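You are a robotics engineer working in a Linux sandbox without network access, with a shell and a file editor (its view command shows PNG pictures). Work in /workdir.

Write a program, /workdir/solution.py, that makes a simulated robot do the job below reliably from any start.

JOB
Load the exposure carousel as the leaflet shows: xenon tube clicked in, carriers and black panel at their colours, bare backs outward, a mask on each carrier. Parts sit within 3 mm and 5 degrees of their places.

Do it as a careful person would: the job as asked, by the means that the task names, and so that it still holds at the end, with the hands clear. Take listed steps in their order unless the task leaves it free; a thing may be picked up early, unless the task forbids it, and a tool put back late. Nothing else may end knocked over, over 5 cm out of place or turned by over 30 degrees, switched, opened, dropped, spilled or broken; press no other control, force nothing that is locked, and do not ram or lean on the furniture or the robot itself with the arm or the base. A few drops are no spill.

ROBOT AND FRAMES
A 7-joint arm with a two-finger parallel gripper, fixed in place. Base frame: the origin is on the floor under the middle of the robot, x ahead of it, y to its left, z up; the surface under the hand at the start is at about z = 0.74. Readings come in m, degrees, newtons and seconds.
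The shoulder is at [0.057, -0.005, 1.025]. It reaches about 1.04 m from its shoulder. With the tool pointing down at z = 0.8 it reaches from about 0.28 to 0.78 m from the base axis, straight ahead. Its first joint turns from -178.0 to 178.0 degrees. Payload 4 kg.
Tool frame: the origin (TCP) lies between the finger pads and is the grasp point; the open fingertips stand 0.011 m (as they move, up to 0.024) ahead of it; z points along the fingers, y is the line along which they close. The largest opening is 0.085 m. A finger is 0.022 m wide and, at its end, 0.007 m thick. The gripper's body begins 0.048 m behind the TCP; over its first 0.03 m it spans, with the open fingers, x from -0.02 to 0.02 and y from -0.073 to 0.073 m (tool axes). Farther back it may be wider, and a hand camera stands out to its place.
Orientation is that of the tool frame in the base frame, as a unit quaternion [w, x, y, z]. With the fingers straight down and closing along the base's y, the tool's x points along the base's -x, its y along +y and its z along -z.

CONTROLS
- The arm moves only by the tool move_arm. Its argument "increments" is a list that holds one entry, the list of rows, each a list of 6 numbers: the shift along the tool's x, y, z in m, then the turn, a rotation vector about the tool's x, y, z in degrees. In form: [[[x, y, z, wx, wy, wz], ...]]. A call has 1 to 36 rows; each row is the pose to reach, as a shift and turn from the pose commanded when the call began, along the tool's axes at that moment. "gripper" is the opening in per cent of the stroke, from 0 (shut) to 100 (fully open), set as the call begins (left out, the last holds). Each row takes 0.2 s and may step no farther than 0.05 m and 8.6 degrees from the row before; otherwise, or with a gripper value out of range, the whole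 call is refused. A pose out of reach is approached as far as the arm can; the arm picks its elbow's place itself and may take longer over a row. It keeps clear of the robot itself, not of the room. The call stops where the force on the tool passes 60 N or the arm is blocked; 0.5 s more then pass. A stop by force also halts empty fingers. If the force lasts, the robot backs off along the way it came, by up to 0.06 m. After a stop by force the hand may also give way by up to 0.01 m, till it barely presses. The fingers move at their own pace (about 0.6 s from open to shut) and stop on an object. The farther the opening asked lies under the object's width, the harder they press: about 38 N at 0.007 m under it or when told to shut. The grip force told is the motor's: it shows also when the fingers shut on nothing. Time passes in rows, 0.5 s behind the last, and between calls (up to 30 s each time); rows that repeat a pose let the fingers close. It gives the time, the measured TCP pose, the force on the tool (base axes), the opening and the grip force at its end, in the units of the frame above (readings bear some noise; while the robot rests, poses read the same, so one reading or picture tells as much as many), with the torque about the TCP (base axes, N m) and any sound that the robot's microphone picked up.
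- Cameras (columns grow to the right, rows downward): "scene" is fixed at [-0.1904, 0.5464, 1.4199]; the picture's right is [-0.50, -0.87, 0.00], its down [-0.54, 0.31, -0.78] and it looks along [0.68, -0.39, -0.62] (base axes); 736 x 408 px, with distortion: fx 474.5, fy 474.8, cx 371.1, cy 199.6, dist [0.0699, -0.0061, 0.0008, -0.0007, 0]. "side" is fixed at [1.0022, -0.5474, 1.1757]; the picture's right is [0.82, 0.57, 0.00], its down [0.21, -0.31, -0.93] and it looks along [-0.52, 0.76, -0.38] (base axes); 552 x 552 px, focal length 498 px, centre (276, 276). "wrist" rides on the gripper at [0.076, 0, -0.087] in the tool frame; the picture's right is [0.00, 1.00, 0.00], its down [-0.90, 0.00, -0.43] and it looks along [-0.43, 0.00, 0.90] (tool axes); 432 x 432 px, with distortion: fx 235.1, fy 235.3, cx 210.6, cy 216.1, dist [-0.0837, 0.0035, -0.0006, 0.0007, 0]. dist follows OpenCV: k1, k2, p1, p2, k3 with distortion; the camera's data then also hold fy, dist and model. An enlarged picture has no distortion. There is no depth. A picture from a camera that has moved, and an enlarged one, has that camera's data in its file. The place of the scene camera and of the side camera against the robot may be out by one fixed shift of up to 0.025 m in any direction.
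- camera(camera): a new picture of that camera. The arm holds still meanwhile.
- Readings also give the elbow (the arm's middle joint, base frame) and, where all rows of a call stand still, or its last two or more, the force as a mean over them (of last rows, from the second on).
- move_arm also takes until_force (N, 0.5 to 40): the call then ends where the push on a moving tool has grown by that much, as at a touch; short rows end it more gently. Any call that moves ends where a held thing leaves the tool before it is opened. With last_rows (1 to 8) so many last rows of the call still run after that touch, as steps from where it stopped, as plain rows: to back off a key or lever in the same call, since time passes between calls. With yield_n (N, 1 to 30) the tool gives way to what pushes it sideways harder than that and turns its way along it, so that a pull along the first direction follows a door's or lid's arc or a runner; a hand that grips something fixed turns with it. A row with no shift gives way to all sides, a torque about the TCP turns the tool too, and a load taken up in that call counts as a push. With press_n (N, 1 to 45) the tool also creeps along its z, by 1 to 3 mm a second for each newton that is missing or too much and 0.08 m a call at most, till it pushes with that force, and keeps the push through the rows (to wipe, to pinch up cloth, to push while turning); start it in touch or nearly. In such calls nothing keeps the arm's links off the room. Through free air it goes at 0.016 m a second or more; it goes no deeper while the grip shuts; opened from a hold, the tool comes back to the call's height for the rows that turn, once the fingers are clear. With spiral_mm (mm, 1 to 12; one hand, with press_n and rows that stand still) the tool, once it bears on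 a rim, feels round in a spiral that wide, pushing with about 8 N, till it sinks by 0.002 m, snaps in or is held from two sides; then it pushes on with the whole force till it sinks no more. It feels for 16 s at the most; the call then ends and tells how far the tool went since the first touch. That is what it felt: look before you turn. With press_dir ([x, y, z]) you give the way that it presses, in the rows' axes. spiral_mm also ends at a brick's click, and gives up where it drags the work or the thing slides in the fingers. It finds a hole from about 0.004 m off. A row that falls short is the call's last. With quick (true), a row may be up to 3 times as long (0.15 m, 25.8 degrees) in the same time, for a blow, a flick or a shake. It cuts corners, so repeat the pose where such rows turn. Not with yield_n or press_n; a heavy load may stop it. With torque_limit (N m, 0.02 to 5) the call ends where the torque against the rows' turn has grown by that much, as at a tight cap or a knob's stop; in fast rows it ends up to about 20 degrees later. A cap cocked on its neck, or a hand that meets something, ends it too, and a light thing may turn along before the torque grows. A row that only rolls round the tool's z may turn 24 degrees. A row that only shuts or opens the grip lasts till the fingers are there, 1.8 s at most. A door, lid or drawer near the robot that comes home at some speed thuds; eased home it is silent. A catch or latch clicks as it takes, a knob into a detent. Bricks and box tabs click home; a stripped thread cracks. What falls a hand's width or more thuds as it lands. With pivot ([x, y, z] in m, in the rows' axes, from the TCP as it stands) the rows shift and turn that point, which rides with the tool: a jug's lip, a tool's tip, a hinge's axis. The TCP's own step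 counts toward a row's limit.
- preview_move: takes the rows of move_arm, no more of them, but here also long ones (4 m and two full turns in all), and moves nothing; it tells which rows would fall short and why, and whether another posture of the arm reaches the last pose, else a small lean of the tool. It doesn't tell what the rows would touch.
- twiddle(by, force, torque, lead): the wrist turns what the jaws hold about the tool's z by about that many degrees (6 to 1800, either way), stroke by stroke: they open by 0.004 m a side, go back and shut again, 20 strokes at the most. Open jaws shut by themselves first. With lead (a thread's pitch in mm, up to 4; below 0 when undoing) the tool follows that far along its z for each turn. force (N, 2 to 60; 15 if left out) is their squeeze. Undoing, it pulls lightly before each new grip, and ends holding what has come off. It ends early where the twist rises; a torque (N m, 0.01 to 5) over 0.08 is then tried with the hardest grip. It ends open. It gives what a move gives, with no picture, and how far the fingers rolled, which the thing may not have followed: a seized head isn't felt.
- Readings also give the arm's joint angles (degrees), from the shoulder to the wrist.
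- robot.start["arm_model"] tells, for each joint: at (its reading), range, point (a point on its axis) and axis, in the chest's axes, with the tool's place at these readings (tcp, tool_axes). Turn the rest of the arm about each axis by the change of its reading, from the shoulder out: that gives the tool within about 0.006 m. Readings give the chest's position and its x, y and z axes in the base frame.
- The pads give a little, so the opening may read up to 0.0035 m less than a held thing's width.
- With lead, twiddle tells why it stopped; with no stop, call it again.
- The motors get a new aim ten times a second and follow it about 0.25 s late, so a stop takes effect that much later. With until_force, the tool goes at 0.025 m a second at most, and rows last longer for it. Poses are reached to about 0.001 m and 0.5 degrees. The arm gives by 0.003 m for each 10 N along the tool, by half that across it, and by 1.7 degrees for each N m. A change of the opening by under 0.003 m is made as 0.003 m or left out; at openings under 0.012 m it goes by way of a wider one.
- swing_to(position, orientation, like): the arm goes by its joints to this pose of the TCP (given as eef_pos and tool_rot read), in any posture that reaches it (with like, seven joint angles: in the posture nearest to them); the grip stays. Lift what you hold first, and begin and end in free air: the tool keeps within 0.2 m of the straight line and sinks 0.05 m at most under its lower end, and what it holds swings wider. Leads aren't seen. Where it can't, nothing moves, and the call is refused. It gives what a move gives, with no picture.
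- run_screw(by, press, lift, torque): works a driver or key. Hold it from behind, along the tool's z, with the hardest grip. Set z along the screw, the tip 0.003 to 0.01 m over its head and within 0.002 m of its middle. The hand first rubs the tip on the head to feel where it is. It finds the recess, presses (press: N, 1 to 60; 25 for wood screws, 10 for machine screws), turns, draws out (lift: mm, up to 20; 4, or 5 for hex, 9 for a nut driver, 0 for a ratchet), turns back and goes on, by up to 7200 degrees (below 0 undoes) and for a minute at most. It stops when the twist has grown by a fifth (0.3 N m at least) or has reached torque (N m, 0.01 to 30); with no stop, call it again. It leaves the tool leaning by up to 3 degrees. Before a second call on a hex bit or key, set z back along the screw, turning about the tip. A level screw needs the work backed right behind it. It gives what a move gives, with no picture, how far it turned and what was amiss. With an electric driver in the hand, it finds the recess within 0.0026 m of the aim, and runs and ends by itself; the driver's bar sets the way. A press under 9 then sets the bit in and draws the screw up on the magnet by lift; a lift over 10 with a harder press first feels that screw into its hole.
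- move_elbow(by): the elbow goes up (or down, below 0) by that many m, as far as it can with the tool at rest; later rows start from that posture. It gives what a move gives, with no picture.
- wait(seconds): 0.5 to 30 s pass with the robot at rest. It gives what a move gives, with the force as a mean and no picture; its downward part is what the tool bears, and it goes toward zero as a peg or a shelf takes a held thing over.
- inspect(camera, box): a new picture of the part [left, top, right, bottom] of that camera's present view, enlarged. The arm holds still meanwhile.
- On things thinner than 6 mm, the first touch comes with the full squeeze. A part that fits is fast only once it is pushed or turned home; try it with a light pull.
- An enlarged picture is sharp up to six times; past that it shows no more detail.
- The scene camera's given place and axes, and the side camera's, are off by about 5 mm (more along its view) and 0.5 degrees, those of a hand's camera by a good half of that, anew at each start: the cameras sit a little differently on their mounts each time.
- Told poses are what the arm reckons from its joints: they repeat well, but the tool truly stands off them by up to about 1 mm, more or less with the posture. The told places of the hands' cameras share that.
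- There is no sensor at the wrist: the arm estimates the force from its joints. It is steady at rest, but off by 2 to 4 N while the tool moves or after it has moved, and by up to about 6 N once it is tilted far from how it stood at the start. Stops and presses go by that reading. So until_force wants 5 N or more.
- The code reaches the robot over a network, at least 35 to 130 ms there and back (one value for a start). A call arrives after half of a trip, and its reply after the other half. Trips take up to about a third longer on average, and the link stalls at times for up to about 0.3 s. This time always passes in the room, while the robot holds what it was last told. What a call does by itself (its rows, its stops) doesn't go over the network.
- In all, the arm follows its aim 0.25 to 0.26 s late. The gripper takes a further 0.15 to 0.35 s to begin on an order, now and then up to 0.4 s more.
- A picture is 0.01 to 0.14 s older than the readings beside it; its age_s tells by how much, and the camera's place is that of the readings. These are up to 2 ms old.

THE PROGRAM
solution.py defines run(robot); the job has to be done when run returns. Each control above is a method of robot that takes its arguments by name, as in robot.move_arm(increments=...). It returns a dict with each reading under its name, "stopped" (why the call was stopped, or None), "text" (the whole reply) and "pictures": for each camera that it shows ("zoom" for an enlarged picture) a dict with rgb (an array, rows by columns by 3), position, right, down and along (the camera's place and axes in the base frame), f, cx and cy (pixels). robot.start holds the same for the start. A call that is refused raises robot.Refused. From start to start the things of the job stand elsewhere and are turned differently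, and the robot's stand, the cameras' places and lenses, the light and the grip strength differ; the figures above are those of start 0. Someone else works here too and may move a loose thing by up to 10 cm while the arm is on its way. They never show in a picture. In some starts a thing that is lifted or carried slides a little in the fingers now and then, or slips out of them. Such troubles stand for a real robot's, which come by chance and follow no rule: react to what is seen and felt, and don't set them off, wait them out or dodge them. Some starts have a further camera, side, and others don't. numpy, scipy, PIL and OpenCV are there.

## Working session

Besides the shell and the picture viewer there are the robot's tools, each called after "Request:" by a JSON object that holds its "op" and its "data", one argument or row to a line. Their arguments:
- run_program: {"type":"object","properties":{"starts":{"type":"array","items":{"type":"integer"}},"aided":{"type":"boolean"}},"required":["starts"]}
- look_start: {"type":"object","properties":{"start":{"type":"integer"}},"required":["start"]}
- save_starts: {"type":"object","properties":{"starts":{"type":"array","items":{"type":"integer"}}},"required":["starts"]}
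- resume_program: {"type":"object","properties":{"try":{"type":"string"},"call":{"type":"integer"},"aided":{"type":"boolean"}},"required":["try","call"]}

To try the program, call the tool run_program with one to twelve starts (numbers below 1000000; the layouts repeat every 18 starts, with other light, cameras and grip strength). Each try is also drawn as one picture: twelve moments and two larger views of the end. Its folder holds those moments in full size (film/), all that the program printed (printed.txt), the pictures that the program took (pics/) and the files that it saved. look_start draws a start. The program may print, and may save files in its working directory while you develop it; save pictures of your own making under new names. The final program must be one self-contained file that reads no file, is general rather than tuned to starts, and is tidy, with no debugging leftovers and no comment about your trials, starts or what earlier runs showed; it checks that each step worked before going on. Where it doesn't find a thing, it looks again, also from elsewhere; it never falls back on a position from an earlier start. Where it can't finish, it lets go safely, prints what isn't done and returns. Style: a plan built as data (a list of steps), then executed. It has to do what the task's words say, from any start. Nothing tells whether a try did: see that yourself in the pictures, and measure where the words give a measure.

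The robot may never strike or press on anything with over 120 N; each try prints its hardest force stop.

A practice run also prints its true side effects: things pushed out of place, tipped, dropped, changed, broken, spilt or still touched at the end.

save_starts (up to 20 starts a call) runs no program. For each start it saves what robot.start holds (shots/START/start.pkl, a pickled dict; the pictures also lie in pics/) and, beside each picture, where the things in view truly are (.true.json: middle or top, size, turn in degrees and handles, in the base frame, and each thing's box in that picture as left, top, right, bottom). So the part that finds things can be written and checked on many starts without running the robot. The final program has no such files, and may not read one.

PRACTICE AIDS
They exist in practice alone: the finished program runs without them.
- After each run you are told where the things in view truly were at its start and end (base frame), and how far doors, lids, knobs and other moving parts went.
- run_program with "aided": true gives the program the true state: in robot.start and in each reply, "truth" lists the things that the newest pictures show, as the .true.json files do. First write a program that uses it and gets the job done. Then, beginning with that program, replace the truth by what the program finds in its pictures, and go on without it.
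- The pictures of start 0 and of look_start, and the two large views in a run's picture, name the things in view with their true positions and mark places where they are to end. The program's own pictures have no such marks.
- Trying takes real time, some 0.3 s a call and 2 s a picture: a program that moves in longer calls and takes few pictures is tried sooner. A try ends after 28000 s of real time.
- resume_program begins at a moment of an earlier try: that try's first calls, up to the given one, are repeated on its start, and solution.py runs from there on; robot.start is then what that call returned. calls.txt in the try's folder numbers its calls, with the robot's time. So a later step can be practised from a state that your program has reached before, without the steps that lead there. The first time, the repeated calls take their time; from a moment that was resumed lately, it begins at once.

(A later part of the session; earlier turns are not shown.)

```bash
cd /workdir && cat src/c_eye.py src/d_parts.py
```

```text
# ---------------------------------------------------------------- seeing

class View:
    """An enlarged picture of the hand camera, with the things known to hide parts of it."""

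    def __init__(self, picture, mount, blockers=()):
        self.rgb = np.asarray(picture["rgb"])
        self.image = cv2.GaussianBlur(self.rgb.astype(np.float32), (0, 0), 0.8)
        axes = np.array([picture["right"], picture["down"], picture["along"]]).T
        self.told = pose(Rotation.from_matrix(axes).as_matrix(), picture["position"])
        self.focal, self.centre = picture["f"], np.array([picture["cx"], picture["cy"]])
        self.blockers = list(blockers)
        self.set_mount(mount)

    def set_mount(self, mount):
        self.camera = self.told @ mount
        self.eye = self.camera[:3, 3]

    def depth(self, points):
        return (points - self.eye) @ self.camera[:3, 2]

    def project(self, points):
        local = (np.asarray(points) - self.eye) @ self.camera[:3, :3]
        return local[..., :2] / np.maximum(local[..., 2:], 1e-3) * self.focal + self.centre

    def on_level(self, pixels, z):
        flat = (np.asarray(pixels, float) - self.centre) / self.focal
        rays = np.concatenate([flat, np.ones_like(flat[..., :1])], axis=-1) @ self.camera[:3, :3].T
        return self.eye + rays * (z - self.eye[2]) / np.minimum(rays[..., 2:], -1e-3)

    def shows(self, points, border=3):
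        pixels = self.project(points)
        seen = ((pixels > border) & (pixels < np.array(self.rgb.shape[1::-1]) - 1 - border)).all(axis=-1)
        for frame, boxes in self.blockers:
            seen &= ~hidden_by(frame, boxes, self.eye, points)
        return seen

    def uncovered(self):
        """Which pixels nothing known stands in front of."""
        rows, columns = self.rgb.shape[:2]
        pixels = np.stack(np.meshgrid(np.arange(2, columns, 4), np.arange(2, rows, 4)), axis=-1)
        seen = self.shows(self.on_level(pixels.reshape(-1, 2), TABLE_Z), border=0).reshape(pixels.shape[:2])
        return cv2.resize(cv2.erode(seen.astype(np.uint8), None), (columns, rows), interpolation=cv2.INTER_NEAREST) > 0

    def sample(self, pixels, image=None):
        image = self.image if image is None else image
        where = [pixels[..., 1], pixels[..., 0]]
        if image.ndim == 2:
            return map_coordinates(image, where, order=1, mode="nearest")
        return np.stack([map_coordinates(image[..., k], where, order=1, mode="nearest") for k in range(3)], axis=-1)

    def balanced(self):
        """The picture in units of the bench's own grey."""
        small = self.image[::4, ::4].reshape(-1, 3)
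        plain = small[(np.ptp(small, axis=1) < 0.3 * small.max(axis=1)) & (small.max(axis=1) > 70)]
        return self.image / (np.median(plain, axis=0) if len(plain) > 50 else 170.0)

    @cached_property
    def edge_gaps(self):
        """For eight directions: how many pixels it is to the nearest edge that runs about that way."""
        level = np.log(self.image + 25)
        slopes = np.stack([cv2.Sobel(level, cv2.CV_32F, *order) for order in ((1, 0), (0, 1))])
        dx, dy = np.take_along_axis(slopes, np.hypot(*slopes).argmax(axis=2)[None, ..., None], axis=3)[..., 0]
        faint = max(0.06, 2.2 * np.median(np.hypot(dx, dy)))
        edges = cv2.Canny(*[(2000 * d).astype(np.int16) for d in (dx, dy)], 2000 * faint, 3600 * faint, L2gradient=True) > 0
        runs = np.arctan2(dx, -dy) * 8 / np.pi
        return np.array([cv2.distanceTransform((~edges | (np.abs((runs - k + 4) % 8 - 4) > 0.9)).astype(np.uint8), cv2.DIST_L2, 3)
                         for k in range(8)])

    def across(self, edges):
        """Each edge sample's pixel, its normal in the picture, and the length of a pixel there."""
        pixels = self.project(edges[:, :3])
        tangents = unit(self.project(edges[:, :3] + 1e-4 * edges[:, 3:]) - pixels)
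        return pixels, np.c_[-tangents[:, 1], tangents[:, 0]], self.depth(edges[:, :3]) / self.focal

    def steps(self, pixels, normals, reach, image=None):
        """Brightness steps along the normals: their offsets in pixels and their strengths."""
        offsets = np.arange(-reach - 2, reach + 2.1, 0.7)
        tangents = np.c_[normals[:, 1], -normals[:, 0]]
        spots = (pixels[:, None, None] + normals[:, None, None] * offsets[:, None, None]
                 + tangents[:, None, None] * np.array([-3.0, -1.5, 0.0, 1.5, 3.0])[:, None])
        profile = self.sample(spots, image).mean(axis=2)
        change = profile[:, 2:] - profile[:, :-2]
        slope = np.abs(change) if change.ndim == 2 else np.linalg.norm(change, axis=2) / np.sqrt(3)
        before, here, after = slope[:, :-2], slope[:, 1:-1], slope[:, 2:]
        exact = offsets[2:-2] + 0.35 * np.clip((before - after) / (before - 2 * here + after - 1e-9), -1, 1)
        return exact, np.where((here >= before) & (here > after), here, 0.0)


class EdgeMatch:
    """Edge samples of a model in some views, the steps found near them, and how they move with the pose."""

    def __init__(self, views, outline, frame, freedom, reach):
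        slopes, offsets, weights = [np.zeros((0, len(freedom)))], [np.zeros((0, 12))], [np.zeros((0, 12))]
        for view in views:
            local = outline(carry(inverse(frame), view.eye))
            local = local[view.shows(carry(frame, local[:, :3]))]
            if not len(local):
                continue
            pixels, normals, size = view.across(carry_edges(frame, local))
            moved = [view.project(carry(frame @ twist(0.01 * way), local[:, :3])) for way in freedom]
            slope = np.stack([np.sum((m - pixels) * normals, axis=1) * size * 100 for m in moved], axis=1)
            where, strength = view.steps(pixels, normals, max(4.0, reach / np.median(size)))
            best = np.argsort(-strength, axis=1)[:, :12]
            strength = np.take_along_axis(strength, best, axis=1)
            slopes.append(slope)
            offsets.append(np.take_along_axis(where, best, axis=1) * size[:, None])
            weights.append(strength ** 2 / (strength ** 2 + 3.5 ** 2) * (0.75 + 0.25 * strength / (strength + 15)))
        self.slopes, self.offsets, self.weights = np.vstack(slopes), np.vstack(offsets), np.vstack(weights)

    def likeliest(self, changes, blur):
        """Of many changes of the pose, the one that puts most samples on a step."""
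        ladder = np.arange(-0.03, 0.03, blur / 2)
        table = (self.weights[..., None] * np.exp(-0.5 * ((self.offsets[..., None] - ladder) / blur) ** 2)).max(axis=1)
        rungs = np.clip(np.rint((changes @ self.slopes.T + 0.03) / (blur / 2)).astype(int), 0, len(ladder) - 1)
        return changes[np.argmax(table[np.arange(len(table)), rungs].sum(axis=1))]

    def nearest(self, change, blur):
        misses = self.offsets - (self.slopes @ change)[:, None]
        weights = self.weights * np.exp(-0.5 * (misses / blur) ** 2)
        rows, best = np.arange(len(misses)), weights.argmax(axis=1)
        return misses[rows, best], weights[rows, best]


def fit_edges(views, outline, frame, search, slack=()):
    """Fit a model's edges to the views.

    search and slack are twists in the model's frame: the first are searched through to their full
    size, the second only give a little. Returns the pose and the share of the edges that were found.
    """
    search = np.array(search, float).reshape(-1, 6)
    freedom = np.vstack([search, np.array(slack, float).reshape(-1, 6)])
    extent = np.abs(EdgeMatch(views, outline, frame, search, 0.0).slopes)
    if len(extent) < 12:
        return frame, 0.0
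    extent = np.percentile(extent, 95, axis=0)
    for share in (1.0, 0.25):
        counts = np.clip(np.ceil(share * extent / 0.0004), 1, 13).astype(int)
        changes = np.array(list(product(*[np.linspace(-share, share, 2 * n + 1) for n in counts])))
        match = EdgeMatch(views, outline, frame, search, min(0.025, share * extent.sum() + 0.001))
        if len(match.slopes) < 12:
            return frame, 0.0
        blur = max(0.0003, 0.7 * (share * extent / counts).max())
        frame = frame @ twist(match.likeliest(changes, blur) @ search)
    stiffness = np.r_[np.full(len(search), 0.0001), np.full(len(freedom) - len(search), 0.0006)] ** 2
    match, change = EdgeMatch(views, outline, frame, freedom, 0.002), np.zeros(len(freedom))
    for blur in (0.0004, 0.0004, 0.0003, 0.0003, 0.0002, 0.0002, 0.0002):
        misses, weights = match.nearest(change, blur)
        weighted = match.slopes.T * weights
        change += np.linalg.solve(weighted @ match.slopes + np.diag(stiffness), weighted @ misses - stiffness * change)
    return frame @ twist(change @ freedom), float(match.nearest(change, 0.0003)[1].sum() / max(12, len(match.slopes)))


def ways(x=0.0, y=0.0, z=0.0, roll=0.0, pitch=0.0, yaw=0.0, about=np.eye(4)):
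    """Twists of the given sizes, along and round the axes of the frame about."""
    twists = np.diag([x, y, z, *np.radians([roll, pitch, yaw])])
    shifts, turns = twists[:, :3] @ about[:3, :3].T, twists[:, 3:] @ about[:3, :3].T
    return np.c_[shifts + np.cross(about[:3, 3], turns), turns][twists.any(axis=1)]


def tint(colours):
    """Colours as points of the hue circle, as far out as they are saturated."""
    r, g, b = np.moveaxis(colours, -1, 0)
    return (r - (g + b) / 2 + 1j * np.sqrt(0.75) * (g - b)) / (colours.max(axis=-1) + 0.15)


def unlikeness(colours):
    """How far each balanced colour is from each of COLOURS."""
    tints = tint(colours)[..., None]
    off = np.abs(np.angle(tints * np.exp(-1j * np.radians(list(HUES.values())))))
    coloured = np.minimum(off / np.radians(45), 1.5) + np.clip(1 - np.abs(tints) / 0.2, 0, 1)
    black = np.clip(np.abs(tints) / 0.2 - 0.4, 0, 1.5) + np.clip(colours.mean(axis=-1, keepdims=True) * 2 - 1.1, 0, 1)
    return np.concatenate([coloured, black], axis=-1)


def name_colours(colours):
    """Give each of seven colours a name of its own; also tells the worst mismatch."""
    costs = unlikeness(np.array(colours))
    rows, columns = linear_sum_assignment(costs)
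    return [COLOURS[c] for c in columns], costs[rows, columns].max()


def colour_at(views, points):
    """The median balanced colour of the points in the views that show them, or None."""
    found = [view.sample(view.project(points[view.shows(points)]), view.balanced()) for view in views]
    found = np.vstack(found)
    return np.median(found, axis=0) if len(found) else None


def slot_frame(index):
    """Where a carrier stands in the carousel's frame, its back outward."""
    return turn("z", index * 360 / 7) @ shift(y=SLOT_RADIUS)


def label_points(index):
    return carry(turn("z", index * 360 / 7), [(x, y, 0) for x in (-0.009, 0, 0.009) for y in (0.096, 0.099)])


def label_edges():
    corners = [(-LABEL_HALF, LABEL_IN + 0.006, 0), (-LABEL_HALF, LABEL_OUT, 0),
               (LABEL_HALF, LABEL_OUT, 0), (LABEL_HALF, LABEL_IN + 0.006, 0)]
    return np.vstack([segment(*corners[i:i + 2], count) for i, count in enumerate((4, 8, 4))])


def carousel_outline(eye):
    mouth = [rectangle(SLOT_HALF[0] - inset, SLOT_HALF[1] - inset, SLOT_TOP, 6, 3) for inset in (0, 0.0025)]
    one = np.vstack([label_edges(), carry_edges(shift(y=SLOT_RADIUS), np.vstack(mouth))])
    return np.vstack([carry_edges(turn("z", i * 360 / 7), one) for i in range(7)]
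                     + [circle(SOCKET_RADIUS, SOCKET_TOP - 0.0005, 24)])


def spot_carousel(views, level):
    """The carousel's rough pose from its ring of coloured labels, or None."""
    radius, best, best_cost = 0.098, None, 0.75
    for view in views:
        tints = tint(view.balanced())
        count, _, stats, middles = cv2.connectedComponentsWithStats((np.abs(tints) > 0.16).astype(np.uint8))
        spots = view.on_level(middles, level)
        areas = stats[:, 4] * (view.depth(spots) / view.focal) ** 2
        spots = spots[(areas > 8e-5) & (areas < 1.2e-3)]
        flat = spots[:, 0] + 1j * spots[:, 1]
        for (a, b), sense in product(combinations(flat, 2), (1, -1)):
            if not 0.072 < abs(a - b) < 0.098:
                continue
            corner = np.exp(sense * 2j * np.pi * np.arange(7) / 7)
            centre = (a * corner[1] - b) / (corner[1] - 1)
            gaps = np.abs(centre + (a - centre) * corner[:, None] - flat)
            hit = gaps.min(axis=1) < 0.02
            if hit.sum() < 4:
                continue
            (centre, spoke), *_ = np.linalg.lstsq(np.c_[np.ones(7), corner][hit], flat[gaps.argmin(axis=1)][hit], rcond=None)
            frame = standing((centre.real, centre.imag, level), np.degrees(np.angle(spoke)) - 90)
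            labels = [carry(frame, label_points(i)) for i in range(7)]
            if abs(abs(spoke) - radius) > 0.008 or not view.shows(np.vstack(labels)).all():
                continue
            cost = np.sort(unlikeness(np.array([colour_at([view], p) for p in labels])).min(axis=0))[-2]
            if cost - 0.05 * hit.sum() < best_cost:
                best, best_cost = frame, cost - 0.05 * hit.sum()
    return best


def calibrate(views, carousel):
    """Fit the carousel's place on the bench and the camera's error on its mount to the labels."""
    edges = np.vstack([carry_edges(turn("z", i * 360 / 7), label_edges()) for i in range(7)])
    darkness = [view.image.min(axis=2) for view in views]
    values = np.zeros(9)
    loose = np.array([0.02, 0.02, 0.1, 0.003, 0.003, 0.006, 0.006, 0.006, 0.006])

    def arrange(values):
        for view in views:
            view.set_mount(twist(values[3:]))
        return carousel @ twist(np.r_[values[:2], 0, 0, 0, values[2]])

    def misses(values, found):
        points = carry(arrange(values), edges[:, :3])
        return np.concatenate([np.sum((view.project(points[ok]) - pixels) * normals, axis=1) * size / 0.0003
                               for view, (ok, pixels, normals, size) in zip(views, found)] + [3 * values / loose])

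    for reach in (0.009, 0.006, 0.004, 0.002, 0.0015):
        placed, found = carry_edges(arrange(values), edges), []
        for view, image in zip(views, darkness):
            pixels, normals, size = view.across(placed)
            where, strength = view.steps(pixels, normals, reach / np.median(size), image)
            ahead = normals[:, None] * 1.5
            spots = pixels[:, None] + normals[:, None] * where[..., None]
            strength *= view.sample(spots - ahead, image) > view.sample(spots + ahead, image)
            best = np.arange(len(pixels)), strength.argmax(axis=1)
            ok = view.shows(placed[:, :3]) & (strength[best] > 12)
            found.append((ok, spots[best][ok], normals[ok], size[ok]))
        values = least_squares(misses, values, args=(found,), loss="cauchy", x_scale=loose).x
    agreed = np.sum(np.abs(misses(values, found)[:-len(values)]) < 2.5) / (len(edges) * len(views))
    return arrange(values), twist(values[3:]), agreed
# ---------------------------------------------------------------- the parts

def tube_outline(eye):
    return np.vstack([circle(0.0075, 0.112, 28), flanks(eye, 0.008, 0.095, 0.110, 6), flanks(eye, 0.008, 0.001, 0.024, 5),
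                      *[near_half(circle(0.0079, z, 20), eye) for z in (0.0, 0.025, 0.094)]])


def cylinder_outline(eye):
    return np.vstack([circle(0.027, 0.125, 48), circle(0.024, 0.125, 48), flanks(eye, 0.027, 0.0, 0.120, 16),
                      near_half(circle(0.027, 0.0, 48), eye)])


def cover_dots():
    return [0.015 * heading(45 * i)[:2] for i in range(8)]


def cover_outline(eye):
    return np.vstack([circle(0.0274, 0.020, 48)] + [circle(0.003, 0.020, 8, dot) for dot in cover_dots()])


def carrier_outline(eye):
    top = [segment((-0.019, y, 0.12), (0.019, y, 0.12), 14) for y in (-0.0038, 0.0038)]
    top += [segment((x, -0.002, 0.12), (x, 0.002, 0.12), 6) for x in (-0.021, 0.021)]
    head = box_edges(eye, 0.022, 0.0038, 0.12 - HEAD, 0.118, 0.003)
    body = box_edges(eye, 0.0225, 0.004, 0.0, 0.12 - HEAD, 0.004)
    upright = np.abs(body[:, 5]) > 0.5
    return np.vstack([*top, head[head[:, 2] < 0.1179], body[upright][::2], body[~upright & (body[:, 2] < 0.05)]])


def mask_outline(eye):
    edges = [box_edges(eye, 0.0251, 0.0066, 0.0, 0.038, 0.003)]
    edges += [rectangle(0.0241, 0.0056, z, 12, 4) for z, facing in ((0.038, eye[2] > 0.038), (0.0, eye[2] < 0)) if facing]
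    return np.vstack(edges)


def stencil(samples, first, second, sign):
    """Rows of an edge sample, the normals of two faces, and 1 within a part, -1 just round it or 0 on its edge.

    A row counts in those views that see just one of its two faces.
    """
    return np.c_[samples, np.tile([*first, *second, sign], (len(samples), 1))]


def prism_stencil(half, corners, low, high, signs=(1, 0, -1), floor=True):
    rows = []
    normals = [heading(360 * i / corners) for i in range(corners + 1)]
    for sign in signs:
        size, bottom, top = np.array([*half, 0]) - sign * 0.002, low + sign * 0.002, high - sign * 0.002
        feet = [(a + b) / (1 + a @ b) * size for a, b in zip(normals, normals[1:])]
        for i, foot in enumerate(feet):
            uprights = segment(foot + bottom * UP, foot + top * UP, 2 + int((high - low) / 0.02))
            rows.append(stencil(uprights, normals[i], normals[i + 1], sign))
            across = segment(feet[i - 1], foot, 1 + int(length(foot - feet[i - 1]) / 0.011), 0.2)
            for z, face in ((top, UP), (bottom, -UP))[:1 + floor]:
                rows.append(stencil(carry_edges(shift(z=z), across), normals[i], face, sign))
    return np.vstack(rows)


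def face_stencil(samples, normal, sign):
    return stencil(samples, normal, (0, 0, 0), sign)


def fabric_border(y, inset):
    half, low, high = FABRIC
    border = rectangle(half - inset, (high - low) / 2 - inset, 0, 3, 5)
    return carry_edges(shift(y=y, z=(low + high) / 2) @ turn("x", 90), border)


def tube_stencil():
    return np.vstack([prism_stencil((0.0077, 0.0077), 8, 0, 0.025), prism_stencil((0.0077, 0.0077), 8, 0.094, 0.112, [0]),
                      *[stencil(segment(0.007 * heading(a + 22.5) + 0.03 * UP, 0.007 * heading(a + 22.5) + 0.09 * UP, 4),
                                heading(a), heading(a + 45), 0) for a in range(0, 360, 45)]])


def cover_stencil():
    blanks = np.vstack([circle(0.007, 0.02, 8), circle(0.015, 0.02, 16)[1::2], circle(0.0225, 0.02, 8)])
    return np.vstack([face_stencil(circle(0.015, 0.02, 8), UP, 1), face_stencil(blanks, UP, -1),
                      prism_stencil((0.0265, 0.0265), 12, COVER_PLUG, 0.02, [0]), face_stencil(circle(0.0217, 0, 24), -UP, 0)])


def carrier_stencil():
    half, front, back = (0.0225, 0.004), (0, -1, 0), (0, 1, 0)
    return np.vstack([HEAD_STENCIL, prism_stencil(half, 4, 0, 0.120 - HEAD, [0]), face_stencil(fabric_border(0.004, 0.004), back, -1),
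                      *[face_stencil(fabric_border(-0.004, 0.0024 * sign), front, sign) for sign in (1, 0, -1)]])


def mask_stencil():
    half, rows = np.array([0.0251, 0.0066, 0.019]), [prism_stencil((0.0251, 0.0066), 4, 0, 0.038, (1, -1))]
    for axis, sense in product(range(3), (1, -1)):
        order = np.roll([0, 1, 2], 2 - axis)
        border = rectangle(*half[order[:2]], sense * half[axis], *(1 + half[order[:2]] // 0.007).astype(int))
        rows.append(face_stencil(carry_edges(pose(np.eye(3)[:, order], (0, 0, 0.019)), border), sense * np.eye(3)[axis], 0))
    return np.vstack(rows)


HEAD_STENCIL = prism_stencil((0.0225, 0.004), 4, 0.120 - HEAD, 0.120, floor=False)


@dataclass(eq=False)
class Kind:
    """The shape of a part, how it is recognised and how it may be held."""
    half: tuple
    height: float
    outline: object
    stencil: np.ndarray
    spots: tuple            # the heights on its axis where it catches the eye
    sure: float             # the score from which a find counts as certain
    holds: tuple            # the heights on its axis where it may be gripped; the first while it stands
    sides: dict             # bearings of the camera, in the part's frame, for a grip, and their costs
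    rests: tuple = (0, 90)  # the tilts in which it is looked for all over the bench
    round: bool = False
    reversible: bool = False

    def __post_init__(self):
        self.shell = round_shell(self.half[0], self.height) if self.round else box_shell(*self.half, self.height)
        self.box = np.array([[(-self.half[0], -self.half[1], 0), (*self.half, self.height)]])
        self.pivot = self.spots[0] * UP
        self.flips = [np.eye(4), shift(z=self.height) @ turn("x", 180)][:1 + self.reversible]

    def pinches(self, upright):
        """Where the fingers may close on it: a frame with its y across the pads, the width there, and a cost."""
        for spot, side in product(self.holds[:1] if upright else self.holds, self.sides):
            yield (standing(spot * UP, side), 2 * self.half[0 if self.round or side % 180 else 1],
                   self.sides[side] + 4 * (spot != self.holds[0]))
        if not upright and self.height < 0.07:
            for side in (90, 270):
                yield shift(z=self.height / 2) @ turn("y", 90) @ turn("z", side), self.height, 8

    def rolled_level(self, frame):
        """A round part's pose spun about its own axis until its x axis is level."""
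        return frame @ turn("z", bearing(frame[2]) + 90) if self.round and abs(frame[2, 2]) < 0.9 else frame

    def contour(self, eye):
        """The edges that show from eye, whichever way the part lies."""
        rows = self.stencil[self.stencil[:, 12] == 0]
        facing = [np.sum((eye - rows[:, :3]) * normals, axis=1) > 0 for normals in (rows[:, 6:9], rows[:, 9:12])]
        return rows[facing[0] != facing[1], :6]


ALL_ROUND = dict.fromkeys(range(0, 360, 30), 0)
TUBE = Kind((0.008, 0.008), 0.112, tube_outline, tube_stencil(), (0.0125, 0.103), 0.56,
            (0.104, 0.012), ALL_ROUND, round=True)
CYLINDER = Kind((0.027, 0.027), 0.125, cylinder_outline, prism_stencil((0.0265, 0.0265), 12, 0, 0.125), (0.0625, 0.025),
                0.58, (0.109, 0.0625), ALL_ROUND, round=True, reversible=True)
COVER = Kind((0.028, 0.028), 0.020, cover_outline, cover_stencil(), (0.020,), 0.72,
             (0.020, 0.013), ALL_ROUND, (0, 180), round=True)
CARRIER = Kind((0.0225, 0.004), 0.120, carrier_outline, carrier_stencil(), (0.113, 0.097, 0.040), 0.59,
               (0.102, 0.080, 0.060, 0.035, 0.014), {90: 0, 270: 2, 0: 16, 180: 16}, (90,))
MASK = Kind((0.0251, 0.0066), 0.038, mask_outline, mask_stencil(), (0.019,), 0.64,
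            (0.028, 0.019), {0: 0, 180: 0, 90: 2, 270: 2}, reversible=True)
KINDS = {"tube": TUBE, "cylinder": CYLINDER, "cover": COVER, "mask": MASK, **dict.fromkeys(COLOURS, CARRIER)}
PAD = 0.010                     # from the spot that is gripped to the fingertips


@dataclass(eq=False)
class Part:
    name: str
    frame: np.ndarray = None    # None while its place is not known
    last: np.ndarray = None     # where it was when it got lost
    step: object = None         # the step that it has fulfilled

    @property
    def kind(self):
        return KINDS[self.name]

    def middle(self):
        return carry(self.frame, (0, 0, self.kind.height / 2))

    def shell(self):
        return carry(self.frame, self.kind.shell)

    def upright(self):
        return self.frame[2, 2] > 0.995

    def approach(self, tool, opening, height):
        """The tool's pose drawn up, in the plane of the pads, until the hand is that high over the part."""
        way = UP - tool[2, 1] * tool[:3, 1]
        return shift(*way * (self.shell()[:, 2].max() + height - lowest(tool, opening)) / way[2]) @ tool

    def lose(self, spot):
        self.frame, self.last, self.step = None, np.array([*spot[:2], TABLE_Z]), None


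def grip_frame(pads, width, tilt):
    """The tool's pose for a pinch."""
    return pads @ pointing_down(0, tilt) @ shift(z=PAD - fingertip(width))
```

```bash
cd /workdir && cat src/e_find.py
```

```text
# ---------------------------------------------------------------- finding

def ramp(values, zero, one):
    return np.clip((values - zero) / (one - zero), 0, 1)


def surround(bright, size):
    """The brightness with all dark spots under that many pixels filled in."""
    return cv2.morphologyEx(bright, cv2.MORPH_CLOSE, np.ones((int(size) | 1,) * 2, np.uint8)) + 0.01


def cue(view, name):
    """How much each pixel looks like the named part: 0 to 1, or NaN where the hand is in the way."""
    colours = view.balanced()
    r, g, b = np.moveaxis(colours + 0.02, -1, 0)
    bright, grey = colours.max(axis=2), ramp(np.abs(tint(colours)), 0.24, 0.14)
    scale = view.focal / (view.eye[2] - TABLE_Z)
    if name in ("mask", "black"):
        likeness = ramp(bright / np.minimum(surround(bright, 0.075 * scale), 1), 0.75, 0.5) * grey
        if name == "mask":
            likeness = np.maximum(likeness, ramp(b / r, 1.05, 1.11) * ramp(bright, 1.15, 1.0) * grey)
    elif name == "cylinder":
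        likeness = ramp(1 - r / g, 0.015, 0.055) * ramp(b / g, 1.03, 1.0) * grey
    elif name == "tube":
        ground = cv2.medianBlur(np.clip(100 * bright, 0, 255).astype(np.uint8), int(0.05 * scale) | 1) / 100 + 0.1
        likeness = ramp((bright + 0.1) / ground, 1.05, 1.2) * grey
    elif name == "cover":
        ground = surround(bright, 0.014 * scale)
        likeness = ramp(bright / ground, 0.85, 0.55) * ramp(ground, 0.4, 0.6)
    else:
        likeness = ramp(unlikeness(colours)[..., COLOURS.index(name)], 0.5, 0.25) * ramp(np.abs(tint(colours)), *((0.27, 0.37) if name == "blue" else (0.15, 0.22)))
    return np.pad(np.where(view.uncovered(), likeness, np.nan), 1, constant_values=np.nan).astype(np.float32)


class Terrain:
    """What a loose part can rest on: the floor, a function of the place, and the known things, a cloud of points."""
    CELL = 0.004

    def __init__(self, floor, things):
        self.floor, self.corner = floor, things[:, :2].min(axis=0) - 5 * self.CELL
        self.tops = np.full((np.ptp(things[:, :2], axis=0) / self.CELL).astype(int) + 11, TABLE_Z)
        np.maximum.at(self.tops, self.cells(things), things[:, 2])
        self.tops = maximum_filter(self.tops, 3)

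    def cells(self, points):
        cells = np.clip(np.rint((points[..., :2] - self.corner) / self.CELL), 0, np.array(self.tops.shape) - 1).astype(int)
        return cells[..., 0], cells[..., 1]

    def doubt(self, kind, frames):
        """What speaks against each pose: that the part sinks in, floats, would tip over, or stands on its head."""
        shells = kind.shell[::5] @ frames[:, :3, :3].transpose(0, 2, 1) + frames[:, None, :3, 3]
        sunk = (self.floor(shells, -0.004) - shells[..., 2]).max(axis=1)
        heights = shells[..., 2] - self.tops[self.cells(shells)]
        afloat = np.maximum(0.0, heights.min(axis=1))
        spans = (shells - shells.mean(axis=1, keepdims=True)) @ np.array([heading(angle) for angle in range(0, 360, 30)]).T
        unborne = -np.where((heights < afloat[:, None] + 0.006)[..., None], spans, -1.0).max(axis=1).min(axis=1)
        headlong = ramp(frames[:, 2, 2], -0.4, -0.8) * (kind in (CARRIER, TUBE))
        return (20 * np.maximum(0, sunk - 0.001) + 0.2 * ramp(afloat, 0.003, 0.02) + 0.12 * ramp(unborne, 0.004, 0.016)
                + 0.08 * headlong)


class Evidence:
    """What several views show of one kind of part."""

    def __init__(self, views, name, terrain=None):
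        self.views, self.cues, self.terrain = views, [cue(view, name) for view in views], terrain

    def discount(self, shell):
        for view, likeness in zip(self.views, self.cues):
            weights = np.ones_like(likeness)
            cv2.fillConvexPoly(weights, cv2.convexHull(np.rint(view.project(shell) + 1).astype(np.int32)), 0.35)
            likeness *= weights

    def readings(self, points):
        for view, likeness in zip(self.views, self.cues):
            pixels = np.clip(view.project(points) + 1.5, 0, np.array(likeness.shape[::-1]) - 1).astype(int)
            yield view, likeness[pixels[..., 1], pixels[..., 0]]

    def lay(self, stencil, frames):
        """Lay a stencil at each pose. For each view: the points, which of them count, and the likeness there."""
        points, first, second = stencil[:, :3], stencil[:, 6:9], stencil[:, 9:12]
        placed = points @ frames[:, :3, :3].transpose(0, 2, 1) + frames[:, None, :3, 3]
        for view, values in self.readings(placed):
            eyes = np.einsum("nij,ni->nj", frames[:, :3, :3], view.eye - frames[:, :3, 3])
            counts = (eyes @ first.T > np.sum(points * first, axis=1)) != (eyes @ second.T > np.sum(points * second, axis=1))
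            yield view, placed, counts, values

    def match(self, stencil, frames):
        """For each pose: the likeness within the part's outline less that just round it, over the views."""
        stencil, scores = stencil[stencil[:, 12] != 0], []
        for _, _, counts, values in self.lay(stencil, frames):
            seen = counts & ~np.isnan(values)
            inside, outside = (np.where(seen & side, values, 0).sum(axis=1) / np.maximum((seen & side).sum(axis=1), 1)
                               for side in (stencil[:, 12] > 0, stencil[:, 12] < 0))
            scores.append(np.where(seen.sum(axis=1) > 0.8 * counts.sum(axis=1), inside - outside, np.nan))
        return np.nansum(scores, axis=0) / np.maximum(np.sum(~np.isnan(scores), axis=0), 2)

    def trace(self, stencil, frames, blur):
        """For each pose: the share of the part's outline that has an edge within about blur of it."""
        stencil, found, seen, whole = stencil[stencil[:, 12] == 0], 0.0, 0, 0
        ahead = 1e-3 * stencil[:, 3:6] @ frames[:, :3, :3].transpose(0, 2, 1)
        for view, placed, counts, values in self.lay(stencil, frames):
            rows, columns = np.nonzero(counts & ~np.isnan(values))
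            points = placed[rows, columns]
            pixels = view.project(points)
            runs = np.rint(np.angle(on_plane(view.project(points + ahead[rows, columns]) - pixels)) * 8 / np.pi).astype(int) % 8
            gaps = view.edge_gaps[runs, (pixels[:, 1] + 0.5).astype(int), (pixels[:, 0] + 0.5).astype(int)]
            found += np.bincount(rows, 1 / (1 + (gaps * view.depth(points) / view.focal / blur) ** 2), len(frames))
            seen, whole = seen + np.bincount(rows, minlength=len(frames)), np.maximum(whole, counts.sum(axis=1))
        return found / np.maximum(seen, 2 * whole + 1)

    def fits(self, kind, frames, blur):
        """How well each pose explains the views, by colour and by edges, and is one that the part could rest in."""
        share = 0.5 if kind in (CARRIER, CYLINDER) else 0.25
        return (share * self.match(kind.stencil, frames) + (1 - share) * self.trace(kind.stencil, frames, blur)
                - self.terrain.doubt(kind, frames))

    def blobs(self, centre, radius, levels, count):
        """The points on the levels where the likeness stands out most in all views."""
        ticks, reliefs = np.arange(-radius, radius, 0.003), []
        grid = np.stack(np.meshgrid(centre[0] + ticks, centre[1] + ticks, levels, indexing="ij"), axis=-1)
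        for layer in np.moveaxis(grid, 2, 0):
            values = np.array([values for _, values in self.readings(layer)])
            agreed = np.where(np.sum(~np.isnan(values), axis=0) >= 2, np.nan_to_num(values, nan=1.0).min(axis=0), 0)
            reliefs.append(cv2.GaussianBlur(agreed, (0, 0), 4) - cv2.GaussianBlur(agreed, (0, 0), 10))
        relief = np.stack(reliefs, axis=-1)
        peaks = (relief == maximum_filter(relief, (7, 7, 3))) & (relief > 0.01)
        return grid[peaks][np.argsort(-relief[peaks])[:count]]


def climb(score, frames, pivot, freedom, rounds=14, brood=12):
    """Improve each of many poses by ever smaller random shifts and turns about its pivot."""
    dice = np.random.default_rng(0)
    scores = score(frames)
    for size in np.geomspace(1, 0.12, rounds):
        steps = dice.normal(size=(len(frames) * brood, 6)) * freedom * size
        young = np.repeat(frames, brood, axis=0)
        middles = young[:, :3, :3] @ pivot + young[:, :3, 3]
        young[:, :3, :3] = Rotation.from_rotvec(steps[:, 3:]).as_matrix() @ young[:, :3, :3]
        young[:, :3, 3] = middles + steps[:, :3] - young[:, :3, :3] @ pivot
        tried = score(young).reshape(-1, brood)
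        best = np.arange(len(frames)) * brood + tried.argmax(axis=1)
        better = tried.max(axis=1) > scores
        frames[better], scores[better] = young[best[better]], tried.max(axis=1)[better]
    return frames, scores


def distinct(frames, scores, points, apart):
    """(score, pose) pairs, best first, without those that put the points close to where a better one has them."""
    places, kept = np.array([carry(frame, points).ravel() for frame in frames]), []
    for i in np.argsort(-scores):
        if (np.linalg.norm(places[kept] - places[i], axis=1) > apart).all():
            kept.append(i)
    return [(scores[i], frames[i]) for i in kept]


SLIDE = np.array([0.005, 0.005, 0, 0, 0, 0.3])
TUMBLE = np.array([0.004, 0.004, 0.004, 0.25, 0.25, 0.25])


def seek_standing(evidence, kind, centre, radius, floor):
    """Candidates for a part that stands on the given level."""
    def score(frames):
        return evidence.match(HEAD_STENCIL if kind is CARRIER else kind.stencil, frames)

    spots = evidence.blobs(centre, radius, [floor + kind.pivot[2]], 100)
    if not len(spots):
        return []
    if kind.round:
        ways_to_stand = np.array([standing(offset, yaw) for offset in lattice(0.013, 0.013, 0.003) for yaw in (0, 15, 30)])
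    else:
        ways_to_stand = np.array([turn("z", yaw) @ shift(x) for yaw in range(0, 180, 15) for x in (-0.014, 0, 0.014)])
    frames = np.array([shift(*spot[:2], floor) @ ways_to_stand for spot in spots])
    scores = np.array([score(row) for row in frames])
    best = np.argsort(-scores.max(axis=1))[:20, None]
    frames = frames[best, np.argsort(-scores[best[:, 0]], axis=1)[:, :3]].reshape(-1, 4, 4)
    return distinct(*climb(score, frames, kind.pivot, SLIDE / (1 + kind.round)), kind.pivot, 0.025)


def lookalikes(kind):
    """Changes of a pose that leave much of the part's look as it is: swings about its pivot, and turns end for end."""
    swings = [shift(*kind.pivot) @ turn("x", angle) @ shift(*-kind.pivot) for angle in range(0, 360, 6)]
    swaps = [shift(z=share * kind.height) @ turn("x", 180) for share in np.arange(0.7, 1.31, 0.05)]
    return np.array([change @ turn("z", angle) for change in swings + swaps for angle in (0, 90, 180)])


def refine(evidence, kind, frames):
    """Candidates from rough poses of a part that may lie any way."""
    middle, frames, ends = kind.height / 2 * UP, np.array(frames), kind.box[0] * (0, 1 - kind.round, 1)
    for blur, size, pivot, count in ((0.004, 1.0, kind.pivot, 40), (0.002, 0.6, kind.pivot, 30), (0.0015, 0.25, middle, 20),
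                                     (0.001, 0.08, middle, 20)):
        found = distinct(*climb(lambda f: evidence.fits(kind, f, blur), frames, pivot, TUMBLE * size), ends, 0.006)[:count]
        if size > 0.5:
            others = np.vstack([frame @ lookalikes(kind) for _, frame in found[:6]])
            found += distinct(others, evidence.fits(kind, others, blur), ends, 0.012)[:20]
        frames = np.array([frame for _, frame in found])
    return found


def seek_fallen(evidence, kind, centre, radius):
    """Rough poses of a part that may lie, lean or stand any way."""
    leans = [turn("x", a) @ turn("z", b) for a in (0, 25, 55, 75, 90, 105, 125) for b in ((0,) if kind.round else (0, 90, 180))]
    poses = np.array([turn("z", yaw) @ lean @ shift(z=-spot) for yaw in range(0, 360, 15) for lean in leans for spot in kind.spots])
    seeds = []
    for spot in evidence.blobs(centre, radius, TABLE_Z + np.arange(0.007, kind.height + 0.03, 0.012), 50):
        frames = shift(*spot) @ poses
        seeds += list(frames[np.argsort(-evidence.fits(kind, frames, 0.005))[:6]])
    spots = np.array([shift(*spot) for spot in lattice(radius, radius, 0.008) + [*centre[:2], TABLE_Z]])
    for rest in [turn("x", angle) for angle in kind.rests]:
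        rest = shift(z=-carry(rest, kind.shell)[:, 2].min()) @ rest
        yaws = [0] if kind.round and abs(rest[2, 2]) > 0.5 else range(0, 180 if kind.reversible else 360, 12)
        frames = np.array([spots @ turn("z", yaw) @ rest for yaw in yaws])
        scores = np.array([evidence.trace(kind.stencil, row, 0.004) for row in frames])
        seeds += list(frames.reshape(-1, 4, 4)[np.argsort(-scores.ravel())[:30]])
    return seeds


def right_way(view, part, frame):
    """Whether the view shows a carrier's head and bare back where the pose has them."""
    frames = [frame @ flip @ turn("z", yaw) for flip in (np.eye(4), shift(z=CARRIER.height) @ turn("x", 180)) for yaw in (0, 180)]
    scores = Evidence([view], part.name).match(CARRIER.stencil, np.array(frames))
    return scores[0] > scores.max() - 0.03


def tipped(views, part):
    """The pose of a carrier in a holder as the views show it: leaning to either side, upright, or else as it was."""
    upright = standing(part.frame[:3, 3], bearing(part.frame[:3, 0]))
    leans = np.arange(-8, 9, 2)
    scores = Evidence(views, part.name).match(HEAD_STENCIL, np.array([part.frame] + [upright @ turn("x", lean) for lean in leans]))
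    if scores.max() < max(0.45, scores[0] + 0.15):
        return part.frame
    lean = leans[scores[1:].argmax()]
    return upright @ turn("x", np.sign(lean) * LEAN if abs(lean) > 3 else 0)


def fit_rack(carriers):
    """The rack's pose from carriers that stand in it, or None."""
    found, places = on_plane([frame[:3, 3] for frame in carriers]), on_plane(RACK_PLACES)
    best, most = None, 3
    for frame, place, flip in product(carriers, places, (1, -1)):
        spin = flip * on_plane(frame[:3, 0])
        gaps = np.abs(on_plane(frame[:3, 3]) + spin * (places - place) - found[:, None])
        hit = gaps.min(axis=1) < 0.022
        if hit.sum() > most:
            (centre, spin), *_ = np.linalg.lstsq(np.vander(places[gaps.argmin(axis=1)[hit]], 2, True), found[hit], rcond=None)
            best, most = standing((centre.real, centre.imag, TABLE_Z + PLATE), np.degrees(np.angle(spin))), hit.sum()
    return best
```

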